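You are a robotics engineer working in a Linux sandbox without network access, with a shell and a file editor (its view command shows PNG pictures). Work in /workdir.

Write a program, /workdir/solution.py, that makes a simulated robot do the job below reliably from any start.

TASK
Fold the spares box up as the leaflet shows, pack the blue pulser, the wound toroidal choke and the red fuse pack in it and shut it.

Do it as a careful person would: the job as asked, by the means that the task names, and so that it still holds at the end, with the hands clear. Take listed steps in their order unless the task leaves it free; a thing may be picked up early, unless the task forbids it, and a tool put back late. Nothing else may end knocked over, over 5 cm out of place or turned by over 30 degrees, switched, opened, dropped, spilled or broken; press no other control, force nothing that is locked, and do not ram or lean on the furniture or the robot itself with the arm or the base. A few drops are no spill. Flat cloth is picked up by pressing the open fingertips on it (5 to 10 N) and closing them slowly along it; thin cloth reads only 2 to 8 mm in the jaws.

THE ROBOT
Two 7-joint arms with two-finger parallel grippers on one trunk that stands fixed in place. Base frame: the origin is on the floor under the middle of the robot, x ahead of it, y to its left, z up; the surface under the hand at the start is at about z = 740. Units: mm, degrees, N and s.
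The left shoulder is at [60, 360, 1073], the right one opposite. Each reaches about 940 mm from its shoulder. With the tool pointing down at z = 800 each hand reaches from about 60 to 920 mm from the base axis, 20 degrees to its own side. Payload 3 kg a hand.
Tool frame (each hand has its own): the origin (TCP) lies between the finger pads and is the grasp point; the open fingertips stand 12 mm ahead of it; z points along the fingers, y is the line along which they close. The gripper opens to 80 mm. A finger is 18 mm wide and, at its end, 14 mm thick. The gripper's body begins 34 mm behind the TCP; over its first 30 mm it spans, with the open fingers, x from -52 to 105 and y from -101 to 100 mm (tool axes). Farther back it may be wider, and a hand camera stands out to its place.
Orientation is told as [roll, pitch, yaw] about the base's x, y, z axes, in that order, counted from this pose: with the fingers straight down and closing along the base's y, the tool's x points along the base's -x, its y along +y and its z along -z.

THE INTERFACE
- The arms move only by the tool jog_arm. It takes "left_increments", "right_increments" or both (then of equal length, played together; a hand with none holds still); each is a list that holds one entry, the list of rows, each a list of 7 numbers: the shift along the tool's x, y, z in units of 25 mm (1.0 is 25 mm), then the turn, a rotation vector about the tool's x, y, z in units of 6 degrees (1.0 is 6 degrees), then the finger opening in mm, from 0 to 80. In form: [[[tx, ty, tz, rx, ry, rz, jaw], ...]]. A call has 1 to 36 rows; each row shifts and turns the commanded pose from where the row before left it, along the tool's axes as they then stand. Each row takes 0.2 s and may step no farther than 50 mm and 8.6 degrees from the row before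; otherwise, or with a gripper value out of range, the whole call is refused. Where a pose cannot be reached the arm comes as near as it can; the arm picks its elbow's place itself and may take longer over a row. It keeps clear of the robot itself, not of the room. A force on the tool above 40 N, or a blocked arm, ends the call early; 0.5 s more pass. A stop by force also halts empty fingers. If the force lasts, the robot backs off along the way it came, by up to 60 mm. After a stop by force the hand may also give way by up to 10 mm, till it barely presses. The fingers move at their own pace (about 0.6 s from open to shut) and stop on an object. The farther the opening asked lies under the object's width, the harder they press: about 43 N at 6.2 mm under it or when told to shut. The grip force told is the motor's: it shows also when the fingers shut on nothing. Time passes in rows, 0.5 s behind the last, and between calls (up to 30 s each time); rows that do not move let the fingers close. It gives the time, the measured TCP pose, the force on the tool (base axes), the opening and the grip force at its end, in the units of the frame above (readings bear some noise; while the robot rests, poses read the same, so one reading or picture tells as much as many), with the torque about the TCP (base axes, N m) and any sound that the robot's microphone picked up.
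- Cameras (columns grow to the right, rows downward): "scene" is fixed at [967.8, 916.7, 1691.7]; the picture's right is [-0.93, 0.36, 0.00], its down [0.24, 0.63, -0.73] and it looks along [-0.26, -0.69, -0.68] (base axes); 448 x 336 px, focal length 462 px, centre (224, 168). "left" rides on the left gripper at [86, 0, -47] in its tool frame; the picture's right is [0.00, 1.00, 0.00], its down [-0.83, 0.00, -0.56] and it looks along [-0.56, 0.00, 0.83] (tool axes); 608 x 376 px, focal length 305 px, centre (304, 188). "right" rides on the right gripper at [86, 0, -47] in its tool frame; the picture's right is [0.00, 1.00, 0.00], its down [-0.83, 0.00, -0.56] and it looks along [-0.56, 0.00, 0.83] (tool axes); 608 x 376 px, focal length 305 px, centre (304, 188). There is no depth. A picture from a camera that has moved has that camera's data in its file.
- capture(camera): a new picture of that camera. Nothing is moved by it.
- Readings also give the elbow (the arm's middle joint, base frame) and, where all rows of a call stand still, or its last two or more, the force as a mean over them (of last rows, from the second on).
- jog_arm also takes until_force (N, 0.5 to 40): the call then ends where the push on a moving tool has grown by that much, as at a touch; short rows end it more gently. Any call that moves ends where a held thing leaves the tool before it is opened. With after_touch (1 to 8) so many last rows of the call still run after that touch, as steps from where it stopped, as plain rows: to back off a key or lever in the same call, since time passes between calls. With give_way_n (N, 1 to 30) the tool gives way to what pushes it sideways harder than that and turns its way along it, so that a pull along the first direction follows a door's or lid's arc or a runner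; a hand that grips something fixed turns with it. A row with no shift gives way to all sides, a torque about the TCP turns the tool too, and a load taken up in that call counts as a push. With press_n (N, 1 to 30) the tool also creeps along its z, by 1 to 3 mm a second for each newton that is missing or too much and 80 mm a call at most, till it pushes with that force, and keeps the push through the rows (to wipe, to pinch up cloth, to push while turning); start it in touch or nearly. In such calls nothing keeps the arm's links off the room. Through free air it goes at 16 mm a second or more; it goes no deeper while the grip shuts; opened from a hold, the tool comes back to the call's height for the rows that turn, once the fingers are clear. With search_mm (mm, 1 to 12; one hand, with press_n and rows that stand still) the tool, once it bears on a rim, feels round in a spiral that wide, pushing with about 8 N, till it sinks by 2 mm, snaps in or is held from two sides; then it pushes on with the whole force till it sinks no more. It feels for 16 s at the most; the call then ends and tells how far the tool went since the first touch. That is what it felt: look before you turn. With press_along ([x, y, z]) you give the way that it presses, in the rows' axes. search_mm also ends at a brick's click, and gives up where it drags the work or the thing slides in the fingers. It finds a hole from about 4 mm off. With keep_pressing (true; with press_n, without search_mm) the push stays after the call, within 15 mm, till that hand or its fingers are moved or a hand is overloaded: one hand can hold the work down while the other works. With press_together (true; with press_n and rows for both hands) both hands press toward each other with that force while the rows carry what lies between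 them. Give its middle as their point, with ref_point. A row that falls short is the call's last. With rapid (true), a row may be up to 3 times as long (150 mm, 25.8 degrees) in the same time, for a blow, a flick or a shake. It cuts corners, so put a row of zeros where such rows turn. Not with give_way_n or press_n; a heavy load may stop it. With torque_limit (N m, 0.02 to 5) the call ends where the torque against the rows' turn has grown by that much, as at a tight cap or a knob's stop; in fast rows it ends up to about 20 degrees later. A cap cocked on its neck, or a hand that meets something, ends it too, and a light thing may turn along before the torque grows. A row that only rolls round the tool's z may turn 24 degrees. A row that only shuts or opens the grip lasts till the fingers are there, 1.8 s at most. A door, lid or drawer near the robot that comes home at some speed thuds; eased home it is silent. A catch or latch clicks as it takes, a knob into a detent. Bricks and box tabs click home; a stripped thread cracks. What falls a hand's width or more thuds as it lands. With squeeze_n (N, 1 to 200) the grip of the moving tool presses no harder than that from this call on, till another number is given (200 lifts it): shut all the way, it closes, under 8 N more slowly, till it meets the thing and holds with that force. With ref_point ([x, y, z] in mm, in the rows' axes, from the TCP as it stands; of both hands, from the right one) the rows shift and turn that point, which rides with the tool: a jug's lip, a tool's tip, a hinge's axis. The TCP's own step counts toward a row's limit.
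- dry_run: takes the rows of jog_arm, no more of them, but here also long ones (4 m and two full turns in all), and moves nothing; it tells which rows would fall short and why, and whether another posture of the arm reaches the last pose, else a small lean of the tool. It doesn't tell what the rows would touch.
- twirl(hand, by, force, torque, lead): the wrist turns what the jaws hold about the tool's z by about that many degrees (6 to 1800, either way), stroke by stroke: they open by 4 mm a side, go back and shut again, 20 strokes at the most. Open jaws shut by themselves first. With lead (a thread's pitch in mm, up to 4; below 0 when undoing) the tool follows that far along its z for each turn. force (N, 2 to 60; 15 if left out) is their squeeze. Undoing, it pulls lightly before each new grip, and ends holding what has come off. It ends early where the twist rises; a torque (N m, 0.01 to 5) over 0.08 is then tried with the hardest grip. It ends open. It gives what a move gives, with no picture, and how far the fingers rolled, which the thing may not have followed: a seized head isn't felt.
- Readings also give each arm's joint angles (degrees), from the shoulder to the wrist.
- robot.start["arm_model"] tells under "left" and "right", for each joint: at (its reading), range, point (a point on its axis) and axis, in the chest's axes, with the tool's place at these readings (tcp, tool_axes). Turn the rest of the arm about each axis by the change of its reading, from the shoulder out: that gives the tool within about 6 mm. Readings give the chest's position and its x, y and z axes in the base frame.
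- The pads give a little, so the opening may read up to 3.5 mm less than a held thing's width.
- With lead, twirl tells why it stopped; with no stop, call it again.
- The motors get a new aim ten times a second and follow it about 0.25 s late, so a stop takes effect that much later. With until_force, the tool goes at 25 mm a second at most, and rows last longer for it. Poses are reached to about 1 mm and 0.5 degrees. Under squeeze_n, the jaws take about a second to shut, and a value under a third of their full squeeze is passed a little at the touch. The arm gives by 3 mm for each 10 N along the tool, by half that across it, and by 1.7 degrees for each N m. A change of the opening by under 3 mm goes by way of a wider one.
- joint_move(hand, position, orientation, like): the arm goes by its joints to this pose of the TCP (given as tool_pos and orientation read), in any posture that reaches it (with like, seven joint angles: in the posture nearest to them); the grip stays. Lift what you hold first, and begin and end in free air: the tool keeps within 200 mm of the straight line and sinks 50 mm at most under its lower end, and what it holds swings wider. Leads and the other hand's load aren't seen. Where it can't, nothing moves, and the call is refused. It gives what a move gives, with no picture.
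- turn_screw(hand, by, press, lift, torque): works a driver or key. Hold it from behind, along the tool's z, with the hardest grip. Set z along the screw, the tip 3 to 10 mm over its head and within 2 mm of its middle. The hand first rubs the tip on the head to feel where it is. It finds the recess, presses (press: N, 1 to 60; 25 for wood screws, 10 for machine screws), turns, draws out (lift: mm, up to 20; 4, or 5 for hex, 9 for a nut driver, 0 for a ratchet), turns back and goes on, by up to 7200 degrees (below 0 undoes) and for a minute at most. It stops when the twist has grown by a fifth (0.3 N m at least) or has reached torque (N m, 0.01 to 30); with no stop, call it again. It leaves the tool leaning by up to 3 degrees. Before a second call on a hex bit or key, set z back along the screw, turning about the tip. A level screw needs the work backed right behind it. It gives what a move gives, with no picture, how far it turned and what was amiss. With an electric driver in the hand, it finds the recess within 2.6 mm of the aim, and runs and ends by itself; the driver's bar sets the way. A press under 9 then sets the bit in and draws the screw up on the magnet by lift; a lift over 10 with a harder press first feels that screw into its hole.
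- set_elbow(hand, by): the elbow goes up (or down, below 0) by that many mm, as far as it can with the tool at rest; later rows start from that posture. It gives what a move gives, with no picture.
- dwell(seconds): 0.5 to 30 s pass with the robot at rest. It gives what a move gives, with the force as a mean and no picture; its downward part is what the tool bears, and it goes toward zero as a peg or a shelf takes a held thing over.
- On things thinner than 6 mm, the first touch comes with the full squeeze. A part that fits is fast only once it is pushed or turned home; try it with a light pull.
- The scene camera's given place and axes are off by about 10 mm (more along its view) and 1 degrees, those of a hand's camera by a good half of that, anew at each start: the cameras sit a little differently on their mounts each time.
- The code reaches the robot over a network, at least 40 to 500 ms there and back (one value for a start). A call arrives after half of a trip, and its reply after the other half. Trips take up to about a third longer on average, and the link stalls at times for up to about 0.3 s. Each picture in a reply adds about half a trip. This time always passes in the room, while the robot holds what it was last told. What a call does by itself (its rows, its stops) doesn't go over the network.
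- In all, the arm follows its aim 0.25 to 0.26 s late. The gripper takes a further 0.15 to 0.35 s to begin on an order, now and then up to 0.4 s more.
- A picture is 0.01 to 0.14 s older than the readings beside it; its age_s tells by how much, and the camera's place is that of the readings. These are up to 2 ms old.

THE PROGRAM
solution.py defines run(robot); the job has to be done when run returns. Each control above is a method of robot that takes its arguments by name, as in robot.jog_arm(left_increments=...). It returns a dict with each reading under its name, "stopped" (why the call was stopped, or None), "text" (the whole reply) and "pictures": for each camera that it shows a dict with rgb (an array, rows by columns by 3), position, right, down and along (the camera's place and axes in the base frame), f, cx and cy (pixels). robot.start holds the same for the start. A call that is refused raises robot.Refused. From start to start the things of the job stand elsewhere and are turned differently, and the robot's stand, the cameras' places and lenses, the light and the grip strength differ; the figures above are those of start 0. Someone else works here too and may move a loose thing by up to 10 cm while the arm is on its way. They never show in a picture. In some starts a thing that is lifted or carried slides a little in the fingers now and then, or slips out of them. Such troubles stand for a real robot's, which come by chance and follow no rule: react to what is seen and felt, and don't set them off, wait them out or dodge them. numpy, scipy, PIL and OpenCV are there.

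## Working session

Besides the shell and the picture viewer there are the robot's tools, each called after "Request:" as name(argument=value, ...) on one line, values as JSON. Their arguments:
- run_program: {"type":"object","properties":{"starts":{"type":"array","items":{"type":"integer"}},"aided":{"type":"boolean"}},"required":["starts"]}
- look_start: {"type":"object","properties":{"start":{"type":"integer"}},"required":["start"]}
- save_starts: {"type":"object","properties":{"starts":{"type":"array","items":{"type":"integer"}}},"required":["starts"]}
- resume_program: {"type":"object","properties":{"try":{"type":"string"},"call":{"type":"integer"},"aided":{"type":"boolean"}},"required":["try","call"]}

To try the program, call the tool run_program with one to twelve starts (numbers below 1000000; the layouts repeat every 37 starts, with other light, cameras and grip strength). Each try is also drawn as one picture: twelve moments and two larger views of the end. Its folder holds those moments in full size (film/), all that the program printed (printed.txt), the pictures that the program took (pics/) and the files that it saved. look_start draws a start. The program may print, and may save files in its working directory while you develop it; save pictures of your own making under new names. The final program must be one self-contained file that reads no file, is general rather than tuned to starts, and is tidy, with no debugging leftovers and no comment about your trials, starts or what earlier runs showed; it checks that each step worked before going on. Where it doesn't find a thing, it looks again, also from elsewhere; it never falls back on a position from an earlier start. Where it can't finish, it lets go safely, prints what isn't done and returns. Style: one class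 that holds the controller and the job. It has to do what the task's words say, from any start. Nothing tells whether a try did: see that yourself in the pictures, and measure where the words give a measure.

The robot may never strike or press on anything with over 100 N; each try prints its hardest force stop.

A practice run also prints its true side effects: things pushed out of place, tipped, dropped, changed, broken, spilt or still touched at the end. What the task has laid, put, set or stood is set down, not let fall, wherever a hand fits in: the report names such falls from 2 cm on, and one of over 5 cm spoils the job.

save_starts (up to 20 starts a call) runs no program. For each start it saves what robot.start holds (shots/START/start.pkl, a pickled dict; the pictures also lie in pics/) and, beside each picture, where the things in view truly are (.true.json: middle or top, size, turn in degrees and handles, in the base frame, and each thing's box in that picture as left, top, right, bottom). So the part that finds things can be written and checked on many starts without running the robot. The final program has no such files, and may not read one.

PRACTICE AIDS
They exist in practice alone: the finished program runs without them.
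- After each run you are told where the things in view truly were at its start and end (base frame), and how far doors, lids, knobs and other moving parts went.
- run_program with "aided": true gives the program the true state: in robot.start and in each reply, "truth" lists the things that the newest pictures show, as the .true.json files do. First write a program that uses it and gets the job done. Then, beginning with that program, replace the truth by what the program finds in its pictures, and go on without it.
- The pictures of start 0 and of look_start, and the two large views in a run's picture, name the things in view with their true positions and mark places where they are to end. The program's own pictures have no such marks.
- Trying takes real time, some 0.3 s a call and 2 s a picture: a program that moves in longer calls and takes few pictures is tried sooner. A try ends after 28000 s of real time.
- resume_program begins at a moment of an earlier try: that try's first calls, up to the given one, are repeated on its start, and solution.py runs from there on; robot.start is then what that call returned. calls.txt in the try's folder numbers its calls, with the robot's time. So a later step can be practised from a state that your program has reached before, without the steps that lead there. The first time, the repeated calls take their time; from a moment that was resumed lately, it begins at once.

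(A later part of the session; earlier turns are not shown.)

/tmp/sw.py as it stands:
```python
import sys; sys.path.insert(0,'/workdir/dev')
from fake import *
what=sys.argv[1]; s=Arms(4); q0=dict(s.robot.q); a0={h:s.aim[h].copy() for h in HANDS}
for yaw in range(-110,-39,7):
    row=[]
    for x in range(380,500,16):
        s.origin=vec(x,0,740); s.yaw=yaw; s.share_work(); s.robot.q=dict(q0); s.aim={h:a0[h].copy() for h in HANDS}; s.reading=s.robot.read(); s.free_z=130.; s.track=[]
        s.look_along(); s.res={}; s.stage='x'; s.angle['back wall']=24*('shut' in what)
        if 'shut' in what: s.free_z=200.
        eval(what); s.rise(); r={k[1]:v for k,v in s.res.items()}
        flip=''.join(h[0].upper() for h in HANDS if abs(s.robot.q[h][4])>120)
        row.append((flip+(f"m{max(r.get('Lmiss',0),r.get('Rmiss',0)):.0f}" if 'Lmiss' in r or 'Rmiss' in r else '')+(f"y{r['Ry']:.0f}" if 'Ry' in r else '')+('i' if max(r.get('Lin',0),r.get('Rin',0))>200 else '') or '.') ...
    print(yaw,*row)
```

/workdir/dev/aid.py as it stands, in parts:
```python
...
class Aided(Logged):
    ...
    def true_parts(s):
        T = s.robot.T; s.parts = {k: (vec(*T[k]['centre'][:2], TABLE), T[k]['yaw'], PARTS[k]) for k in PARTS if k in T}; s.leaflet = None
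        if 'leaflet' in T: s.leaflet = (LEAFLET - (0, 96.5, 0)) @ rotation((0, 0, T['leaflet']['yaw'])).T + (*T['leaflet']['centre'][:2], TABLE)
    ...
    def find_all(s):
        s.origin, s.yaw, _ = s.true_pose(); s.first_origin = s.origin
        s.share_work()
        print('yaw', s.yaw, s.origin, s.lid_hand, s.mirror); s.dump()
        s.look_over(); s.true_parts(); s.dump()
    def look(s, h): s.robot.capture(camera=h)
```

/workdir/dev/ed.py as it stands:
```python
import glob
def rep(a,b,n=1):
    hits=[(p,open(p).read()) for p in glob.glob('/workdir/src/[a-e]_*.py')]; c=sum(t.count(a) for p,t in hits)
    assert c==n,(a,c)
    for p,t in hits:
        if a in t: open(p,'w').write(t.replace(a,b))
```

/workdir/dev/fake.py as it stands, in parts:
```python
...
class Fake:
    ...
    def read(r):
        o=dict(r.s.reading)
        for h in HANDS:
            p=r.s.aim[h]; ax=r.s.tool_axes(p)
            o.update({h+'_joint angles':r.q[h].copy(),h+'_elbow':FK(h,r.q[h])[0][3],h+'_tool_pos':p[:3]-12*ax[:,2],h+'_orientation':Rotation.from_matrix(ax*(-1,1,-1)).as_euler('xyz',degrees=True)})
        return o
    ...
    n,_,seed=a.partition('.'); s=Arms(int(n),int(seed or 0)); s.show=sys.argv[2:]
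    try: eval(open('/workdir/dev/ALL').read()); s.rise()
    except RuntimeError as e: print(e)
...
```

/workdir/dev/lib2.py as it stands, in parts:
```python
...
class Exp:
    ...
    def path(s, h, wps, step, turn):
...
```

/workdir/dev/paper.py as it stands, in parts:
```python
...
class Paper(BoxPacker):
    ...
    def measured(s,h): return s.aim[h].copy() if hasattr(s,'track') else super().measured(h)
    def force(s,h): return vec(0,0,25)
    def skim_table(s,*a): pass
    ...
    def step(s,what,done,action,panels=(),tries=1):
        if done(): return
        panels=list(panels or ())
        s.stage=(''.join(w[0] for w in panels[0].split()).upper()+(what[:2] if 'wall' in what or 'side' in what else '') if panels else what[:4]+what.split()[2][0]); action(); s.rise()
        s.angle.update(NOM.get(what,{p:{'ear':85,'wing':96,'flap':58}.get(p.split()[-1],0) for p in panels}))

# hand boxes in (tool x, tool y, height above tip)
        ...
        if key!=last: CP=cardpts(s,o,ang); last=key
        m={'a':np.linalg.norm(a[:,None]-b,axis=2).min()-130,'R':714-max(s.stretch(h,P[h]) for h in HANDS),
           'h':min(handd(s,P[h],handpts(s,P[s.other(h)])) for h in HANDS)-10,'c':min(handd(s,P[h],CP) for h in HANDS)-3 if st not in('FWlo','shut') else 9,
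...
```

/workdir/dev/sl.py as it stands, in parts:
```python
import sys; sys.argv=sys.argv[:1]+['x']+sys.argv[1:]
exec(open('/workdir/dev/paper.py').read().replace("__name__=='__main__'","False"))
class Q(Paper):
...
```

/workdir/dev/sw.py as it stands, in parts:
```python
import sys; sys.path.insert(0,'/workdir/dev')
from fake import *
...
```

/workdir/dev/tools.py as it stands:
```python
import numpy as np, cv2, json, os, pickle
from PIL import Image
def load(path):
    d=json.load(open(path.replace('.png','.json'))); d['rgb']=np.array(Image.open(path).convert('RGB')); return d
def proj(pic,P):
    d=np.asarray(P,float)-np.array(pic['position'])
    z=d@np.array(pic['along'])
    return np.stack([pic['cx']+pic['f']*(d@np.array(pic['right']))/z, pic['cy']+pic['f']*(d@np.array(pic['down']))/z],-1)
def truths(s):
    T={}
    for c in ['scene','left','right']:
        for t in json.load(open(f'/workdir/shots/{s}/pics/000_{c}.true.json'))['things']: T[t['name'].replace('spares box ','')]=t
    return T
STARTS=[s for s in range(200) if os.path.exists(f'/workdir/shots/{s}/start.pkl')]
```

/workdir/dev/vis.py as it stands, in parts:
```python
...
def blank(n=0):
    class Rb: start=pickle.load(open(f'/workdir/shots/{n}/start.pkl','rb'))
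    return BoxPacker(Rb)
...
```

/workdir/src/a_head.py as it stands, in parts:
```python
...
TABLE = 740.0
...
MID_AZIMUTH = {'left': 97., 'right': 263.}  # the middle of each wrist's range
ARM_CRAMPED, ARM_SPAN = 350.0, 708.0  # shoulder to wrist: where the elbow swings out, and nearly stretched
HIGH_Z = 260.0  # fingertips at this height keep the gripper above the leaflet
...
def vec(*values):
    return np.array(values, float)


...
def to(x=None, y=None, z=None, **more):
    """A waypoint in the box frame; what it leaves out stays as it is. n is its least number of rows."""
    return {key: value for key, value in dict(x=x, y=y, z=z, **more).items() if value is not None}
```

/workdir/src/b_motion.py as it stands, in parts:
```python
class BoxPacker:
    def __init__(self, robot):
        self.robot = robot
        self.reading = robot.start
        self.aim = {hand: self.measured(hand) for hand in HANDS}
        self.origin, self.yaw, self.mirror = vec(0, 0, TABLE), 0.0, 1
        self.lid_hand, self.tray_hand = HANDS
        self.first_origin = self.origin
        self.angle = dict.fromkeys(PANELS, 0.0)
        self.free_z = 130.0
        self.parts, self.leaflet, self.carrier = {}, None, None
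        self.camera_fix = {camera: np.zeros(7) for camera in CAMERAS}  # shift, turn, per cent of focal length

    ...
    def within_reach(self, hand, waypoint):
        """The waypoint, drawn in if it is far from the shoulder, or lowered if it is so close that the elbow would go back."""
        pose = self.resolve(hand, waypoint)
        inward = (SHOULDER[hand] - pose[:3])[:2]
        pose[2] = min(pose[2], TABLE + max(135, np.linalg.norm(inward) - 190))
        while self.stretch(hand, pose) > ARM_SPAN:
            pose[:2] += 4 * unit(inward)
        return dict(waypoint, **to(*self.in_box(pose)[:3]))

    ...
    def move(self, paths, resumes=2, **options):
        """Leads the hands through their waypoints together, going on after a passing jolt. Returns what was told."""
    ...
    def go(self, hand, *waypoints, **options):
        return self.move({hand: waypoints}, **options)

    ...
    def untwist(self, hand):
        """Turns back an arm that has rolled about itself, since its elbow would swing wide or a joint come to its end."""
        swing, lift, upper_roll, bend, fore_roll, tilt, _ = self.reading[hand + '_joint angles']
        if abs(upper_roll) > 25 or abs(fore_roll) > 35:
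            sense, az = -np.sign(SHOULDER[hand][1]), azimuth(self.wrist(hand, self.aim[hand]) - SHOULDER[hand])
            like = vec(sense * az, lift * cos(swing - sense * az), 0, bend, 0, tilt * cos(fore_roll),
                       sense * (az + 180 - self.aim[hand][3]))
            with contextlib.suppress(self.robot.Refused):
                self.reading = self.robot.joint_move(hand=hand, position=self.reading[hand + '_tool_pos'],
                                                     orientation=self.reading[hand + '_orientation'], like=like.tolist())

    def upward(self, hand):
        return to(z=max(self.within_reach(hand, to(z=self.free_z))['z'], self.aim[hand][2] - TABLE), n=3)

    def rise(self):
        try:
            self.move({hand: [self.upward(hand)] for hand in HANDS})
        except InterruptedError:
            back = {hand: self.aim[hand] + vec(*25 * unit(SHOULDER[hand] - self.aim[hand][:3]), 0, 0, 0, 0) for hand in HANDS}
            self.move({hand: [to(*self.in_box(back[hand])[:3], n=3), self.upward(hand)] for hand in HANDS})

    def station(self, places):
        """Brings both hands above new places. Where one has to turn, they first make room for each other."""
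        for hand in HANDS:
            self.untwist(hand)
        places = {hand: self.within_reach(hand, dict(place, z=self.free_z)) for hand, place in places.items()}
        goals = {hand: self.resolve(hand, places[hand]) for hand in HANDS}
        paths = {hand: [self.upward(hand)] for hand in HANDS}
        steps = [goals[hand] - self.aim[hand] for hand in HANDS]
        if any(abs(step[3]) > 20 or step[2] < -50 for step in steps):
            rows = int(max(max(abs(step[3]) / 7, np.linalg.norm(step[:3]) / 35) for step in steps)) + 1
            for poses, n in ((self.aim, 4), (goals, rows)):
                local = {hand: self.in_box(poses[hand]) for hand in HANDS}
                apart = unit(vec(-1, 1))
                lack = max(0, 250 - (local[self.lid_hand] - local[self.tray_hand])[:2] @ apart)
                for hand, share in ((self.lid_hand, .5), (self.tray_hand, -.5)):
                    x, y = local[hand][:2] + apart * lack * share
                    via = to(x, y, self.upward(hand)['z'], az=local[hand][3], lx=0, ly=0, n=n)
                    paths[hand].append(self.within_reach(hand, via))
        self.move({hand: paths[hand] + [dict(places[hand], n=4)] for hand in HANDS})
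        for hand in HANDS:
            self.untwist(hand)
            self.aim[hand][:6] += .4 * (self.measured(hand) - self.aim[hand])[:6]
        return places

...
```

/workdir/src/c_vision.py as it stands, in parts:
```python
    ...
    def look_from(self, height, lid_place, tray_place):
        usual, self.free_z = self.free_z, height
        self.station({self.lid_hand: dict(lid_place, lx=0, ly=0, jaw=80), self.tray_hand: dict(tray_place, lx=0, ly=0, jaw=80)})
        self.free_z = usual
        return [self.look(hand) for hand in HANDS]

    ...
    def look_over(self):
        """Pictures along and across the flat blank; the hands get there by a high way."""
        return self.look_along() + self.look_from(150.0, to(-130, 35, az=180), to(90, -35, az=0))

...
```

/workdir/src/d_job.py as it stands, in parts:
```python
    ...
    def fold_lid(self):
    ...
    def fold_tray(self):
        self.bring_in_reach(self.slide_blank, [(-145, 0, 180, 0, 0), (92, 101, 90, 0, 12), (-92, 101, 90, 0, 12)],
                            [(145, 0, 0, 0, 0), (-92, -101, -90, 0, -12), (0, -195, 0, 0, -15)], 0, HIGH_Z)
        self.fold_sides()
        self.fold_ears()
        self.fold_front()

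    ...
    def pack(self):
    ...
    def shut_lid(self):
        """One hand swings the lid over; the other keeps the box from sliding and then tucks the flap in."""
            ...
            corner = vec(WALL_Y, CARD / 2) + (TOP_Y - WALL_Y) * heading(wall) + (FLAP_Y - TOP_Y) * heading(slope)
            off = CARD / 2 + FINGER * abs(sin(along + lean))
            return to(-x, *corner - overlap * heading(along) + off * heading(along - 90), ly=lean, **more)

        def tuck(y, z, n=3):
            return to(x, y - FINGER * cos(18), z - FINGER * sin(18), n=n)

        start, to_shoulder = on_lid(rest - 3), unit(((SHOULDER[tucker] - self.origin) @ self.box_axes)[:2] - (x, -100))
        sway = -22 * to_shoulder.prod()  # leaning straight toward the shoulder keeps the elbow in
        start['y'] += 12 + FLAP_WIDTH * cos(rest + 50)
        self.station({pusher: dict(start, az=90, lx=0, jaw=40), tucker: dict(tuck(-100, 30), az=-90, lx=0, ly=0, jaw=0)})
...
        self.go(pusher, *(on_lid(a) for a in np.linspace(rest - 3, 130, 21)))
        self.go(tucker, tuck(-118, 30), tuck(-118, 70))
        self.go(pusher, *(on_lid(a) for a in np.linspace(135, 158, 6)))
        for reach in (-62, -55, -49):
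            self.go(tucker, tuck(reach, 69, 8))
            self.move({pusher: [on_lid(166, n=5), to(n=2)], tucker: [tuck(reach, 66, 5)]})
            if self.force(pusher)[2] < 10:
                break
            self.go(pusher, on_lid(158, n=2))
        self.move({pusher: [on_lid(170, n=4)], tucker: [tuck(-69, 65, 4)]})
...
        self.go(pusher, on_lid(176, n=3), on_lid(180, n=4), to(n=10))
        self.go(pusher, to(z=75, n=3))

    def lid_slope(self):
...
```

```bash
cd /workdir && export OMP_NUM_THREADS=1; cat > /tmp/e.py <<'P'
import sys; sys.path.insert(0,'/workdir/dev')
from ed import *
rep("ARM_CRAMPED, ARM_SPAN = 350.0, 708.0  # shoulder to wrist: where the elbow swings out, and nearly stretched","ARM_CRAMPED, ARM_SPAN = 275.0, 708.0  # from shoulder to wrist, nearly folded and nearly stretched")
rep("(0, -195, 0, 0, -15)], 0, HIGH_Z)","(0, -165, 0, 0, -15)], 40, HIGH_Z)")
rep('''        self.move({pusher: [dict(start, n=6)], tucker: [tuck(-100, 100), dict(tuck(-100, 30, 6), lx=sway, ly=-18), tuck(-82, 30)]})
''','''        self.move({pusher: [dict(start, n=6)], tucker: [tuck(-100, 110), dict(tuck(-100, 75), lx=sway, ly=-18)]})
        self.untwist(tucker)
        self.go(tucker, tuck(-100, 30), tuck(-82, 30))
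''')
P
python3 /tmp/e.py; dev/F; python3 dev/sw.py 's.shut_lid()' 100 380,450
```

```text
1 -91 [408  34] 10 0 shut:Rjump49,Rend7
4 -90 [390 -14] 17 0 BWfo:Lin186,Lend7,Lmiss66 packb:Ljm122 shut:Rjump48,Rin143,Rend7,Rjm26,Ry409
5 -66 [495  -3] 3 0 
10 -86 [390  21] 14 0 shut:Rjump52,Rend7
13 -77 [453  13] 11 0 BWfo:Lin176
14 -71 [463 -25] 9 0 BWfo:Lin153
15 -110 [472   8] 6 0 BWfo:Rin152
16 -69 [456 -77] 9 0 
19 -102 [331 -39] 16 0 shut:Ry394,Rend7,Rjump72,Rjm68,Rin132
20 -112 [473 -24] 6 0 
21 -72 [467  -3] 5 0 
22 -65 [432  12] 12 0 LBE:Rjm28,Rjump47 RBE:Rjm29,Rjump47 FWli:Rjm29
23 -70 [456 -25] 5 0 BWfo:Lin156 packw:Rend7
25 -80 [413 -60] 11 0 shut:Rend6,Rjump39,Ry419
26 -80 [426  16] 13 0 BWfo:Lin142
27 84 [561  52] 22 0 LFE:Rend4,Rmiss34 RFE:Rref1,Rmiss57,Rend4 LBE:Rref1,Rmiss31,Rend4 RBE:Rref1,Rmiss21,Rend4 FWli:Rref1,Rmiss37,Rend4 FWra:Rref1,Rmiss69,Rend4 FWlo:Rref1,Rmiss66,Rend4 slidb:Rref1,Rmiss169,Rend4 F:Rref1,Rmiss117,Rend4 LW:Rref1,Rmiss138,Rend4 RW:Rref1,Rmiss148,Rend4 BWfo:Rref1,Rmiss90,Rend4 packb:Rmiss78,Rend4,Rref1 packw:Rmiss110,Rend4,Rref1 packr:Rmiss200,Rend4,Rref1 shut:Rref1,Lend4,Rmiss56,Rend4
28 -75 [452 -16] 6 0 BWfo:Lin159
31 -66 [433 -13] 13 0 LBE:Rjm38,Rjump50 RBE:Rjm42,Rjump50 FWli:Rjm42 FWlo:Rjm31
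33 -67 [420   9] 15 0 LBE:Rjm33,Rjump45 RBE:Rjm42,Rjump45 FWli:Rjm42 FWlo:Rjm27
35 68 [ 629 -112] 8 0 shut:Rjm29
44 -102 [436  24] 16 0 
s.shut_lid() 27 of 100 (-100,405,37)j133 (-100,406,-48)lm28y414 (-100,407,14)j140 (-101,423,-56)lm99y412 (-103,435,-58)lm52 (-107,388,-20)j113 (-75,399,-59)y415 (-76,409,-48)y410 (-82,444,-56)lm13 (-84,415,-58)y493j148 (-87,427,-42)lm11 (-88,389,-19)y413 (-88,422,-56)lm15y410 (-89,412,-45)lm7y414 (-89,428,-40)lm16 (-90,416,-31)lm8 (-90,431,-39)lm20 (-91,436,9)lm11 (-93,389,-17)y409 (-93,433,-1)lm17 (-95,448,-16)lm33 (-96,430,-17)lm26
```

```bash
cd /workdir && export OMP_NUM_THREADS=1; python3 dev/fake.py 27 r LSfo LFE | head -14 | cut -c1-120; python3 dev/fake.py 25 r shut | cut -c1-100;  python3 dev/fake.py 4 r shut | cut -c1-100
```

```text
  LSfo station [ 52  25 -15 115  10  41 -53] [541   7 870 264   0   0] -211
  LSfo hold_and [ 51  32 -13 115  12  35 -55] [541   7 810 264   0   0] -190
  LSfo hold_and [ 49  42 -11 112  15  28 -57] [541   7 734 264   0   0] -167
  LSfo rise [ 52  25 -15 115  10  41 -53] [541   7 870 264   0   0] -210
  LFE station [  34   60    5   51    4   78 -138] [651 114 870 354  12  -1] -177
  LFE hold_and [  35   78    5   27    3   84 -138] [663 124 810 354  12  -1] -166
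  LFE hold_and [  35   86    8   22    0   81 -138] [663 124 751 354  12  -1] -167
  LFE fold_ear [  37   95  -68    6   76   96 -143] [632  63 764 354  12  -1] -232
  LFE fold_ear [  37   96  -73    6   81   93 -143] [662  81 764 354  12  -1] -233
  LFE rise [  37   87  -77    6   84  102 -142] [662  81 870 354  12  -1] -232
27 84 [561  52] 22 0 LFE:Rend4,Rmiss34 RFE:Rref1,Rmiss57,Rend4 LBE:Rref1,Rmiss31,Rend4 RBE:Rref1,Rmiss21,Rend4 FWli:Rref
  shut station [ 40 -17   6 163   3  34  33] [ 311 -104  908  190    0    0] -363
  shut shut_lid [ 42   9   8 173  13 -23  27] [ 311 -104  812  190  -16  -13] -264
  shut shut_lid [ 40  23   7 167  10 -31  27] [ 328 -101  767  190  -16  -13] -225
  shut shut_lid [ 29  11  27 174  23 -26  21] [ 293 -107  807  190  -16  -13] -262
  shut shut_lid [ 26  13  22 167  20 -21  16] [348 -97 806 190 -16 -13] -268
  shut shut_lid [ 26  14  22 167  20 -22  16] [348 -97 803 190 -16 -13] -266
  shut shut_lid [ 25  14  22 166  20 -21  15] [355 -96 806 190 -16 -13] -268
  shut shut_lid [ 26  15  21 166  20 -21  15] [355 -96 803 190 -16 -13] -266
  shut shut_lid [ 25  14  21 165  20 -20  15] [361 -95 806 190 -16 -13] -268
  shut shut_lid [ 25  15  21 165  20 -21  15] [361 -95 803 190 -16 -13] -267
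  shut shut_lid [ 26  14  22 168  21 -23  16] [341 -99 802 190 -16 -13] -265
  shut shut_lid [ 86   5 -35 165  14  12  28] [ 296 -107  803  190    0    0] -270
  shut rise [ 81 -21 -39 165 -23  34  54] [ 296 -107  896  190    0    0] -419
25 -80 [413 -60] 11 0 shut:Rend6,Rjump39,Ry419
  shut station [ 67 -16 -12 156  -5  40  59] [281 -40 939 180   0   0] -378
  shut shut_lid [122  27 -72 161 -61 -19 119] [281 -40 812 180 -18 -10] -177
  shut jm [ 99  13 -31 166  25 -15  45] [281 -40 812 180 -18 -10] -214
  shut shut_lid [ 81  24 -19 162  10 -23  55] [299 -40 767 180 -18 -10] -167
  shut shut_lid [101  14 -29 167  27 -16  46] [263 -40 807 180 -18 -10] -209
  shut shut_lid [ 86  16 -26 163  15 -15  47] [319 -40 806 180 -18 -10] -207
  shut shut_lid [ 85  16 -25 163  14 -16  47] [319 -40 803 180 -18 -10] -204
  shut shut_lid [ 84  16 -26 162  14 -15  47] [326 -40 806 180 -18 -10] -207
  shut shut_lid [ 83  16 -25 162  13 -16  47] [326 -40 803 180 -18 -10] -204
  shut shut_lid [ 83  16 -25 162  12 -15  47] [332 -40 806 180 -18 -10] -207
  shut shut_lid [ 82  17 -24 162  12 -16  47] [332 -40 803 180 -18 -10] -205
  shut shut_lid [ 86  16 -25 163  15 -16  48] [312 -40 802 180 -18 -10] -203
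  shut shut_lid [ 95   9 -33 158  20  15  43] [266 -40 803 180   0   0] -238
  shut rise [ 95 -21 -40 157 -21  41  72] [266 -40 931 180   0   0] -409
4 -90 [390 -14] 17 0 BWfo:Lin186,Lend7,Lmiss66 packb:Ljm122 shut:Rjump48,Rin143,Rend7,Rjm26,Ry409
```

```bash
cd /workdir && export OMP_NUM_THREADS=1; cat > /tmp/e.py <<'P'
import sys; sys.path.insert(0,'/workdir/dev')
from ed import *
rep("self.go(tucker, tuck(-90, 66, 2), dict(tuck(-115, 66, 5), lx=0, ly=0))","self.go(tucker, tuck(-100, 66))")
rep('''        self.go(pusher, to(z=75, n=3))
''','''        self.move({pusher: [to(z=75, n=3), to(y=110, z=150, ly=0, n=5)], tucker: [to(n=5), to(y=-70, z=130, lx=0, ly=0, n=6)]})
''')
rep("0, bend, 0, tilt","0, max(45, bend), 0, tilt")
rep("(92, 101, 90, 0, 12), (-92, 101, 90, 0, 12)","(90, 107, 90, 0, 12), (-90, 107, 90, 0, 12)")
rep("(-92, -101, -90, 0, -12)","(-90, -107, -90, 0, -12), (90, -107, -90, 0, -12)")
t=open('/workdir/dev/paper.py').read(); t=t.replace("'R':714-","'R':710-"); open('/workdir/dev/paper.py','w').write(t)
P
python3 /tmp/e.py; dev/F 27,25,4,19,35,16; dev/PP
```

```text
4 -90 [389 -14] 17 0 BWfo:Lin186,Lend7,Lmiss66 packb:Ljm122 shut:Rjump49,Rin158,Rend7,Rjm26
16 -69 [456 -77] 9 0 
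19 -102 [332 -40] 18 0 shut:Ry466,Rend7,Rjump73,Rjm68,Rin132
25 -80 [410 -60] 13 0 shut:Rjump49,Rend6,Ry409
27 84 [562  52] 21 0 shut:Lend4
35 68 [ 629 -112] 8 0 shut:Rjm29
0 -38 -160 BWfo:c-3 shut:h-11 | bL20/23+4* 
1 -91 -144 LFE:a-13 FWra:a-2 F:R-6 BWfo:c-3 | wR30/18+2 
2 -43 -72 BWfo:c-3 | bL20/22+3* 
3 -59 -80 BWfo:c-3 shut:h-4 | bL40/36+3* wR10/30+4 
4 -90 -116 start:L-50 slidb:R-2 BWfo:c-3 packr:L-16 | rR10/27+3
5 -66 -17 BWfo:c-3 | 
6 -58 -75 BWfo:c-3 shut:h-4 | bL30/29+3* 
8 -43 -70 BWfo:c-3 shut:h-11 | bL40/35+3* 
9 -36 -125 BWfo:c-3 shut:h-11 | bL30/29+3* 
10 -86 -70 start:L-39 fetcw:L-14 BWfo:c-3 | wR0/1+2* 
11 -19 -140 BWfo:c-3 shut:h-11 | bL20/22+3 
12 -55 -80 BWfo:c-3 packb:R-1 shut:h-4 | bL20/41+7 
13 -77 -37 BWfo:c-3 packb:L-24 | bR20/30+4 
14 -71 -27 BWfo:c-3 | 
15 -110 -100 F:a-7 BWfo:c-3 | 
16 -69 -53 start:L-3 BWfo:c-3 shut:h-4 | bR30/29+3 
17 -24 -75 BWfo:c-3 shut:h-11 | bL40/35+6 
18 -48 -195 BWfo:c-3 | 
19 -102 -189 LFE:a-19 F:R-6 BWfo:c-3 | bR30/20+12 wR10/7+15 rL0/63+1
20 -112 -32 F:a-1 BWfo:c-3 packw:L-19 shut:a-1 | bR0/0+2* 
21 -72 -47 BWfo:c-3 | 
22 -65 16 BWfo:c-3 | rL0/47+2
23 -70 -72 start:L-6 BWfo:c-3 | wR20/15+11 
24 -62 -145 BWfo:c-3 | 
25 -80 -132 start:L-32 F:R-4 BWfo:c-3 | rL0/65+1
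26 -80 -74 start:L-34 BWfo:c-3 | bR0/3+17z130 
27 84 103 LFE:R-13 FWlo:a-2 BWfo:c-3 shut:R-17 shut:a-18 shut:h-11 | 
28 -75 -89 BWfo:c-3 | rR10/32+1
29 -15 -152 LSfo:a-2 BWfo:L-20 BWfo:c-3 shut:h-11 | bL20/23+4* rR10/32+1
30 -77 -75 BWfo:c-3 | bL20/22+2* 
31 -66 16 BWfo:c-3 | 
32 -16 -75 LSfo:a-4 BWfo:c-3 shut:h-11 | wL0/9+2* 
33 -67 16 start:L-14 BWfo:c-3 | 
34 -32 -105 BWfo:c-3 shut:h-11 | 
35 68 -70 BWfo:R-10 BWfo:c-3 shut:a-18 shut:h-11 | 
36 -45 -130 BWfo:c-3 shut:h-11 | bL40/45+3* 
44 -102 -37 F:a-8 BWfo:c-3 shut:a-6 | bR30/20+2* 
```

```bash
cd /workdir && export OMP_NUM_THREADS=1; cat > /tmp/e.py <<'P'
import sys; sys.path.insert(0,'/workdir/dev')
from ed import *
rep("    def station(self, places):","    def station(self, places, height=None):")
rep("dict(place, z=self.free_z)) for hand","dict(place, z=height or self.free_z)) for hand")
rep("via = to(x, y, self.upward(hand)['z'], az","via = to(x, y, max(self.free_z, places[hand]['z'], self.upward(hand)['z']), az")
rep('''        usual, self.free_z = self.free_z, height
        self.station({self.lid_hand: dict(lid_place, lx=0, ly=0, jaw=80), self.tray_hand: dict(tray_place, lx=0, ly=0, jaw=80)})
        self.free_z = usual
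''','''        places = {self.lid_hand: lid_place, self.tray_hand: tray_place}
        self.station({hand: dict(place, lx=0, ly=0, jaw=80) for hand, place in places.items()}, height)
''')
rep("        self.free_z = 130.0\n","        self.free_z = HIGH_Z\n")
rep("        self.first_origin = self.origin\n        self.find_leaflet","        self.first_origin, self.free_z = self.origin, 130.0\n        self.find_leaflet")
rep('''"""Pictures along and across the flat blank; the hands get there by a high way."""''','''"""Pictures along and across the flat blank."""''')
open('/workdir/dev/ALL','w').write('s.look_over(),setattr(s,"free_z",130.),s.fold_tray(),s.fold_lid(),s.pack(),setattr(s,"stage","shut"),s.shut_lid()\n')
t=open('/workdir/dev/aid.py').read(); t=t.replace("s.look_over(); s.true_parts()","s.look_over(); s.free_z = 130.; s.true_parts()"); open('/workdir/dev/aid.py','w').write(t)
t=open('/workdir/dev/paper.py').read(); t=t.replace("return vec(0,0,25)","return vec(0,0,25*(s.stage!='shut'))"); open('/workdir/dev/paper.py','w').write(t)
P
python3 /tmp/e.py; python3 dev/paper.py "$(cat dev/ALL)" 27,19,0,35 aRhL &  python3 dev/paper.py "$(cat dev/ALL)" 4,10,1,25,26,33 aRhL > /tmp/o; wait; cat /tmp/o
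```

```text
27 84 103 LFE:R-13 FWlo:a-2 RW:c-1 BWfo:c-3 packr:L-11 packr:c-1 shut:R-17 shut:a-18 | bR10/7+3 wR20/12+2 rR0/0+1
   ('LFE', 'R') -13 [-35. 115.   6.  90.  -0.  18.  70.] [ -83. -109.   11.  -90.   -0.  -12.   59.]
   ('packr', 'L') -11 [-363.  160.  300.  180.    0.    0.   60.] [237.  56.   4. -10.   0.   0.  50.]
   ('shut', 'R') -17 [-26.  15. 134.  90.  -0.  22.  40.] [  26. -127.   27.  -90.  -11.  -18.    0.]
   ('shut', 'a') -18 [-26. 110. 150.  90.  -0.   0.  40.] [ 26. -70. 130. -90.   0.   0.   0.]
19 -102 -189 LFE:a-19 F:R-6 RW:c-1 BWfo:c-3 packw:L-11 packr:c-1 | bR30/20+12 wR10/7+15 rL0/63+1
   ('LFE', 'a') -19 [-35. 115. 130.  90.   0.  18.  70.] [ -83. -109.  130.  -90.    0.  -12.   59.]
   ('F', 'R') -6 [-15. 297.  35.  90. -14.  15.   0.] [ 39. 175.   3. -90.   0.   0.  60.]
   ('packw', 'L') -11 [-482.    8.  300.  180.    0.    0.   60.] [165. 458.   4. -14. -10.   2.   0.]
0 -38 -160 RW:c-1 BWfo:c-3 packr:c-1 | bL20/23+4* bR10/7+2 wR0/1+1 rR0/0+3
35 68 -70 RW:c-1 BWfo:R-10 BWfo:c-3 packb:L-13 packr:L-8 packr:c-1 shut:a-18 | bR10/7+2 wR10/6+2 rR0/4+2
   ('BWfo', 'R') -10 [-46.  49. 215. 180.   0. -30.   0.] [ 82. -51.  26. -90.   0.  -2.   0.]
   ('packb', 'L') -13 [-432.  378.  300.  180.    0.    0.   60.] [  54. -207.    4.   12.  -10.   -2.   75.]
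   ('packr', 'L') -8 [-432.  378.  300.  180.    0.    0.   60.] [187.  70.   4. 125.   0.   0.  50.]
   ('shut', 'a') -18 [-26. 110. 150.  90.   0.   0.  40.] [ 26. -70. 130. -90.   0.   0.   0.]
4 -90 -116 start:L-50 slidb:R-2 RW:c-1 BWfo:c-3 packr:L-16 packr:c-1 | bR0/1+2 wR0/1+2 rR10/27+3
   ('start', 'L') -50 [-50. -15. 262. -97.   0.   0.  80.] [333. -84. 175. -90.   0.   0.  80.]
   ('packr', 'L') -16 [-444.   51.  300.  180.    0.    0.   60.] [213. -24.   4. 134.  -7.   7.  50.]
10 -86 -70 start:L-39 RW:c-1 fetcw:L-14 BWfo:c-3 packr:c-1 | wR0/1+2* bR0/1+2 wR10/6+2 rR0/0+2
   ('start', 'L') -39 [-75.  90. 260. -94.   0.   0.  80.] [357. -42. 199. -94.   0.   0.  80.]
   ('fetcw', 'L') -14 [-405.   74.  300. -180.    0.    0.   60.] [315. 413.   4.  21.   0.   0.  62.]
1 -91 -144 LFE:a-13 FWra:a-2 F:R-6 RW:c-1 BWfo:c-3 packw:L-2 packr:c-1 | bR0/0+2 wR30/18+2 rR10/7+2
   ('LFE', 'a') -13 [-35. 115. 130.  90.  -0.  18.  70.] [ -83. -109.  130.  -90.    0.  -12.   59.]
   ('F', 'R') -6 [-15. 297.  35.  90. -14.  15.   0.] [ 39. 175.   3. -90.   0.   0.  60.]
25 -80 -132 start:L-32 F:R-4 RW:c-1 BWfo:c-3 packr:L-13 packr:c-1 | bR0/1+3 wR0/1+3 rL0/65+1
   ('start', 'L') -32 [-120. -116.  267. -100.    0.    0.   80.] [ 249. -161.  180. -100.    0.    0.   80.]
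   ('F', 'R') -4 [-15. 297.  35.  90. -14.  15.   0.] [ 32. 175.   3. -90.   0.   0.  60.]
   ('packr', 'L') -13 [ 192. -183.    4. -146.    0.    0.   50.] [218.  83. 510. -90.   0.   0.  50.]
26 -80 -74 start:L-34 RW:c-1 BWfo:c-3 packb:L-9 packw:L-7 packr:c-1 | bR0/3+17z130 wR0/0+2 rR10/6+1
   ('start', 'L') -34 [-110.   35.  260. -100.    0.    0.   80.] [ 376. -107.  210. -100.    0.    0.   80.]
   ('packb', 'L') -9 [-405.   86.  300.  180.    0.    0.   60.] [301. 274. 130. -37.   0.   0.   0.]
   ('packw', 'L') -7 [-405.   86.  300.  180.    0.    0.   60.] [202. 100.   4. -27.   0.   0.  62.]
33 -67 16 start:L-14 RW:c-1 BWfo:c-3 packr:L-13 packr:c-1 | bR10/7+3 wR0/0+2 rR10/10+3
   ('start', 'L') -14 [ -35.  315.  260. -113.    0.    0.   80.] [ 248. -104.  168. -113.    0.    0.   80.]
   ('packr', 'L') -13 [-380.  183.  300. -180.    0.    0.   60.] [224.  15.   4. -38.  -8.   6.  72.]
```

```bash
cd /workdir && export OMP_NUM_THREADS=1; cat > /tmp/e.py <<'P'
import sys; sys.path.insert(0,'/workdir/dev')
from ed import *
rep("        pose[2] = min(pose[2], TABLE + max(135, np.linalg.norm(inward) - 190))\n","        if abs(inward[1]) > 135:\n            pose[2] = min(pose[2], TABLE + max(135, np.linalg.norm(inward) - 190))\n")
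rep("so close that the elbow would go back","so close that the elbow would stick out")
rep("sway = -22 * to_shoulder.prod()","sway = 22 * to_shoulder[0] * max(0, -to_shoulder[1])")
rep("to(y=110, z=150, ly=0, n=5)","to(y=130, z=150, ly=8, n=5)")
t=open('/workdir/dev/paper.py').read(); t=t.replace("action(); s.rise()\n","action(); s.rise()\n        if 'slid' in what and not done(): action(); s.rise()\n"); open('/workdir/dev/paper.py','w').write(t)
P
python3 /tmp/e.py; dev/F | grep 'Ry\|miss'; python3 dev/paper.py "s.look_over()" | grep start; dev/mk 's.run()' Logged
```

```text
4 -90 [389 -14] 17 0 BWfo:Lin186,Lend7,Lmiss66 packb:Ljm122 shut:Rjump49,Rin158,Rend7,Rjm26
5 -66 [495  -3] 3 0 packr:Ry406
19 -102 [332 -40] 19 0 shut:Ry466,Rend7,Rjump97,Rjm69,Rin132
22 -65 [432  12] 12 0 LBE:Rjm28,Rjump47 RBE:Rjm29,Rjump47 FWli:Rjm29 shut:Ry392
25 -80 [410 -60] 13 0 shut:Ry412,Rjump49,Rend6
23 -70 0 start:L-6 |
```

Request:
run_program(starts=[4,51,53,60,65,70,58,63,31,34,50,62], aided=true)

```text
start 4: the program ran to its end; ended at 672 s after 307 calls; force stops 2, the hardest at 40 N; side effects: none; picture: runs/097_start4/film.png
truly, at the start (base frame, mm): spares box middle [505.0, -14.0, 741.0], turned -90.0 degrees; blue pulser middle [556.0, -195.0, 750.0], turned -71.0 degrees; spares box inside top [507.0, -14.0, 743.0], turned -90.0 degrees; wound toroidal choke middle [652.0, -195.0, 750.0], turned 15.0 degrees; red fuse pack middle [365.0, -227.0, 750.0], turned -136.0 degrees; leaflet middle [515.0, -393.0, 873.0], turned 176.0 degrees; spares box left side middle [506.0, 92.0, 741.0], turned to 0.0 degrees (shut 90.0, open 0.0); spares box front wall middle [402.0, -13.0, 741.0], turned to -0.0 degrees (shut 90.0, open 0.0); spares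 box left front ear middle [401.0, 92.0, 741.0], turned to -0.0 degrees (shut 90.0, open 0.0); spares box wall top middle [375.0, -13.0, 741.0], turned to -0.0 degrees (shut 90.0, open 0.0); spares box back wall middle [609.0, -15.0, 741.0], turned to -0.0 degrees (shut 90.0, open 0.0); spares box left back ear middle [609.0, 91.0, 741.0], turned to 0.0 degrees (shut 90.0, open 0.0); spares box inner wall middle [348.0, -13.0, 741.0], turned to 0.0 degrees (shut 90.0, open 0.0); spares box right side middle [505.0, -120.0, 741.0], turned to 0.0 degrees (shut 90.0, open 0.0); spares box right front ear middle [400.0, -119.0, 741.0], turned to -0.0 degrees (shut 90.0, open 0.0); spares box right back ear middle [607.0, -120.0, 741.0], turned to 0.0 degrees (shut 90.0, open 0.0)
truly, at the end (base frame, mm): spares box wall top middle [313.0, -22.0, 790.0], turned to 82.6 degrees (shut 90.0, open 0.0); spares box lid middle [396.0, -17.0, 790.0], turned to 92.2 degrees (shut 90.0, open 0.0); spares box lid flap middle [321.0, -22.0, 771.0], turned to 87.4 degrees (shut 90.0, open 0.0); spares box inner wall middle [316.0, -22.0, 767.0], turned to 96.5 degrees (shut 90.0, open 0.0); spares box front wall middle [309.0, -22.0, 766.0], turned to 89.4 degrees (shut 90.0, open 0.0); spares box back wall middle [469.0, -12.0, 766.0], turned to 87.4 degrees (shut 90.0, open 0.0); spares box right lid wing middle [397.0, -91.0, 772.0], turned to 98.3 degrees (shut 90.0, open 0.0); spares box right side middle [394.0, -99.0, 766.0], turned to 89.5 degrees (shut 90.0, open 0.0); spares box left lid wing middle [388.0, 57.0, 772.0], turned to 98.7 degrees (shut 90.0, open 0.0); spares box left side middle [383.0, 64.0, 766.0], turned to 89.2 degrees (shut 90.0, open 0.0); leaflet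 middle [515.0, -393.0, 873.0], turned 176.0 degrees
truly, parts that move: spares box left side turns from 90 (shut) to 0 (open) degrees: 0 at the start, 0 to 153.6 on the way, 89.2 at the end; spares box front wall turns from 90 (shut) to 0 (open) degrees: -0 at the start, -0.1 to 90.6 on the way, 89.4 at the end; spares box left front ear turns from 90 (shut) to 0 (open) degrees: -0 at the start, -54.1 to 92.7 on the way, 89.6 at the end; spares box wall top turns from 90 (shut) to 0 (open) degrees: -0 at the start, -0 to 89 on the way, 82.6 at the end; spares box back wall turns from 90 (shut) to 0 (open) degrees: -0 at the start, -1.5 to 90.5 on the way, 87.4 at the end; spares box left back ear turns from 90 (shut) to 0 (open) degrees: 0 at the start, -54.1 to 92.5 on the way, 89.4 at the end; spares box inner wall turns from 90 (shut) to 0 (open) degrees: 0 at the start, 0 to 134.6 on the way, 96.5 at the end; spares box right side turns from 90 (shut) to 0 (open) degrees: 0 at the start, 0 to 153.9 on the way, 89.5 at the end

start 51: the program ran to its end; ended at 700 s after 336 calls; force stops 6, the hardest at 42 N; side effects: none; picture: runs/097_start51/film.png
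truly, at the start (base frame, mm): spares box middle [489.0, -16.0, 741.0], turned -71.0 degrees; blue pulser middle [856.0, -173.0, 750.0], turned 107.0 degrees; spares box inside top [491.0, -16.0, 743.0], turned -71.0 degrees; wound toroidal choke middle [654.0, -154.0, 750.0], turned -127.0 degrees; red fuse pack middle [476.0, -209.0, 750.0], turned 5.0 degrees; spares box left lid wing middle [652.0, 140.0, 741.0], turned to 0.0 degrees (shut 90.0, open 0.0); leaflet middle [644.0, -399.0, 873.0], turned 172.0 degrees; spares box left back ear middle [552.0, 117.0, 741.0], turned to 0.0 degrees (shut 90.0, open 0.0); spares box lid middle [680.0, 49.0, 741.0], turned to 0.0 degrees (shut 90.0, open 0.0); spares box back wall middle [587.0, 17.0, 741.0], turned to -0.0 degrees (shut 90.0, open 0.0); spares box lid flap middle [768.0, 79.0, 741.0], turned to 0.0 degrees (shut 90.0, open 0.0); spares box left side middle [455.0, 83.0, 741.0], turned to 0.0 degrees (shut 90.0, open 0.0); spares box right lid wing middle [714.0, -40.0, 741.0], turned to 0.0 degrees (shut 90.0, open 0.0); spares box right back ear middle [621.0, -83.0, 741.0], turned to 0.0 degrees (shut 90.0, open 0.0); spares box left front ear middle [356.0, 49.0, 741.0], turned to -0.0 degrees (shut 90.0, open 0.0); spares box right side middle [524.0, -116.0, 741.0], turned to 0.0 degrees (shut 90.0, open 0.0)
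truly, at the end (base frame, mm): spares box middle [457.0, 37.0, 741.0], turned -85.0 degrees; blue pulser middle [435.0, 8.0, 753.0], turned 98.0 degrees; spares box inside top [459.0, 37.0, 743.0], turned -85.0 degrees; wound toroidal choke middle [495.0, 12.0, 753.0], turned 95.0 degrees; red fuse pack middle [453.0, -30.0, 758.0], turned 6.0 degrees; spares box right side middle [464.0, -43.0, 766.0], turned to 91.3 degrees (shut 90.0, open 0.0); spares box wall top middle [381.0, 31.0, 790.0], turned to 83.2 degrees (shut 90.0, open 0.0); spares box right back ear middle [539.0, -10.0, 765.0], turned to 86.6 degrees (shut 90.0, open 0.0); spares box inner wall middle [385.0, 31.0, 767.0], turned to 95.9 degrees (shut 90.0, open 0.0); spares box front wall middle [378.0, 31.0, 766.0], turned to 89.4 degrees (shut 90.0, open 0.0); spares box right lid wing middle [649.0, -21.0, 808.0], turned to 98.4 degrees (shut 90.0, open 0.0); spares box back wall middle [558.0, 46.0, 751.0], turned to 24.4 degrees (shut 90.0, open 0.0); spares box left back ear middle [530.0, 99.0, 766.0], turned to 84.1 degrees (shut 90.0, open 0.0); spares box left side middle [450.0, 119.0, 766.0], turned to 88.9 degrees (shut 90.0, open 0.0); spares box lid middle [647.0, 54.0, 790.0], turned to -1.3 degrees (shut 90.0, open 0.0); spares box left lid wing middle [637.0, 127.0, 808.0], turned to 98.4 degrees (shut 90.0, open 0.0)
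truly, parts that move: spares box left lid wing turns from 90 (shut) to 0 (open) degrees: 0 at the start, 0 to 172 on the way, 98.4 at the end; spares box left back ear turns from 90 (shut) to 0 (open) degrees: 0 at the start, -28.8 to 91.9 on the way, 84.1 at the end; spares box lid turns from 90 (shut) to 0 (open) degrees: 0 at the start, -1.4 to 6.8 on the way, -1.3 at the end; spares box back wall turns from 90 (shut) to 0 (open) degrees: -0 at the start, -1 to 28.7 on the way, 24.4 at the end; spares box lid flap turns from 90 (shut) to 0 (open) degrees: 0 at the start, 0 to 92.8 on the way, 66.5 at the end; spares box left side turns from 90 (shut) to 0 (open) degrees: 0 at the start, 0 to 147.1 on the way, 88.9 at the end; spares box right lid wing turns from 90 (shut) to 0 (open) degrees: 0 at the start, 0 to 171.7 on the way, 98.4 at the end; spares box right back ear turns from 90 (shut) to 0 (open) degrees: 0 at the start, -51.5 to 94.7 on the way, 86.6 at the end

start 53: the program ran to its end; ended at 600 s after 281 calls; force stops 1, the hardest at 40 N; side effects: none; picture: runs/097_start53/film.png
truly, at the start (base frame, mm): spares box middle [505.0, -58.0, 741.0], turned -69.0 degrees; blue pulser middle [887.0, -332.0, 750.0], turned -75.0 degrees; spares box inside top [506.0, -57.0, 743.0], turned -69.0 degrees; wound toroidal choke middle [700.0, -174.0, 750.0], turned -164.0 degrees; red fuse pack middle [562.0, -263.0, 750.0], turned 164.0 degrees; leaflet middle [511.0, -423.0, 873.0], turned -176.0 degrees; spares box right front ear middle [445.0, -194.0, 741.0], turned to -0.0 degrees (shut 90.0, open 0.0); spares box left side middle [466.0, 40.0, 741.0], turned to 0.0 degrees (shut 90.0, open 0.0); spares box left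 front ear middle [368.0, 2.0, 741.0], turned to -0.0 degrees (shut 90.0, open 0.0); spares box right side middle [543.0, -156.0, 741.0], turned to -0.0 degrees (shut 90.0, open 0.0); spares box inner wall middle [358.0, -115.0, 741.0], turned to 0.0 degrees (shut 90.0, open 0.0); spares box front wall middle [408.0, -96.0, 741.0], turned to -0.0 degrees (shut 90.0, open 0.0); spares box left back ear middle [562.0, 78.0, 741.0], turned to 0.0 degrees (shut 90.0, open 0.0); spares box wall top middle [383.0, -106.0, 741.0], turned to -0.0 degrees (shut 90.0, open 0.0); spares box back wall middle [601.0, -20.0, 741.0], turned to -0.0 degrees (shut 90.0, open 0.0); spares box left lid wing middle [660.0, 105.0, 741.0], turned to 0.0 degrees (shut 90.0, open 0.0)
truly, at the end (base frame, mm): spares box wall top middle [365.0, -122.0, 790.0], turned to 84.4 degrees (shut 90.0, open 0.0); spares box lid middle [442.0, -90.0, 790.0], turned to 91.8 degrees (shut 90.0, open 0.0); spares box lid flap middle [373.0, -119.0, 771.0], turned to 87.8 degrees (shut 90.0, open 0.0); spares box inner wall middle [369.0, -120.0, 766.0], turned to 94.7 degrees (shut 90.0, open 0.0); spares box front wall middle [362.0, -123.0, 766.0], turned to 89.4 degrees (shut 90.0, open 0.0); spares box back wall middle [510.0, -62.0, 766.0], turned to 87.8 degrees (shut 90.0, open 0.0); spares box right lid wing middle [467.0, -160.0, 772.0], turned to 98.5 degrees (shut 90.0, open 0.0); spares box right side middle [467.0, -168.0, 766.0], turned to 90.2 degrees (shut 90.0, open 0.0); spares box left lid wing middle [411.0, -23.0, 772.0], turned to 98.7 degrees (shut 90.0, open 0.0); spares box left side middle [404.0, -17.0, 766.0], turned to 89.1 degrees (shut 90.0, open 0.0); leaflet middle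 [511.0, -423.0, 873.0], turned -176.0 degrees
truly, parts that move: spares box right front ear turns from 90 (shut) to 0 (open) degrees: -0 at the start, -57.3 to 90.5 on the way, 89.6 at the end; spares box left side turns from 90 (shut) to 0 (open) degrees: 0 at the start, 0 to 154 on the way, 89.1 at the end; spares box left front ear turns from 90 (shut) to 0 (open) degrees: -0 at the start, -55.7 to 91.4 on the way, 89.6 at the end; spares box right side turns from 90 (shut) to 0 (open) degrees: -0 at the start, -0 to 154.6 on the way, 90.2 at the end; spares box inner wall turns from 90 (shut) to 0 (open) degrees: 0 at the start, 0 to 135.3 on the way, 94.7 at the end; spares box front wall turns from 90 (shut) to 0 (open) degrees: -0 at the start, -0.3 to 90.7 on the way, 89.4 at the end; spares box left back ear turns from 90 (shut) to 0 (open) degrees: 0 at the start, -55.6 to 92.8 on the way, 89.4 at the end; spares box wall top turns from 90 (shut) to 0 (open) degrees: -0 at the start, -0 to 89 on the way, 84.4 at the end

start 60: the program ran to its end; ended at 616 s after 303 calls; force stops 1, the hardest at 40 N; side effects: none; picture: runs/097_start60/film.png
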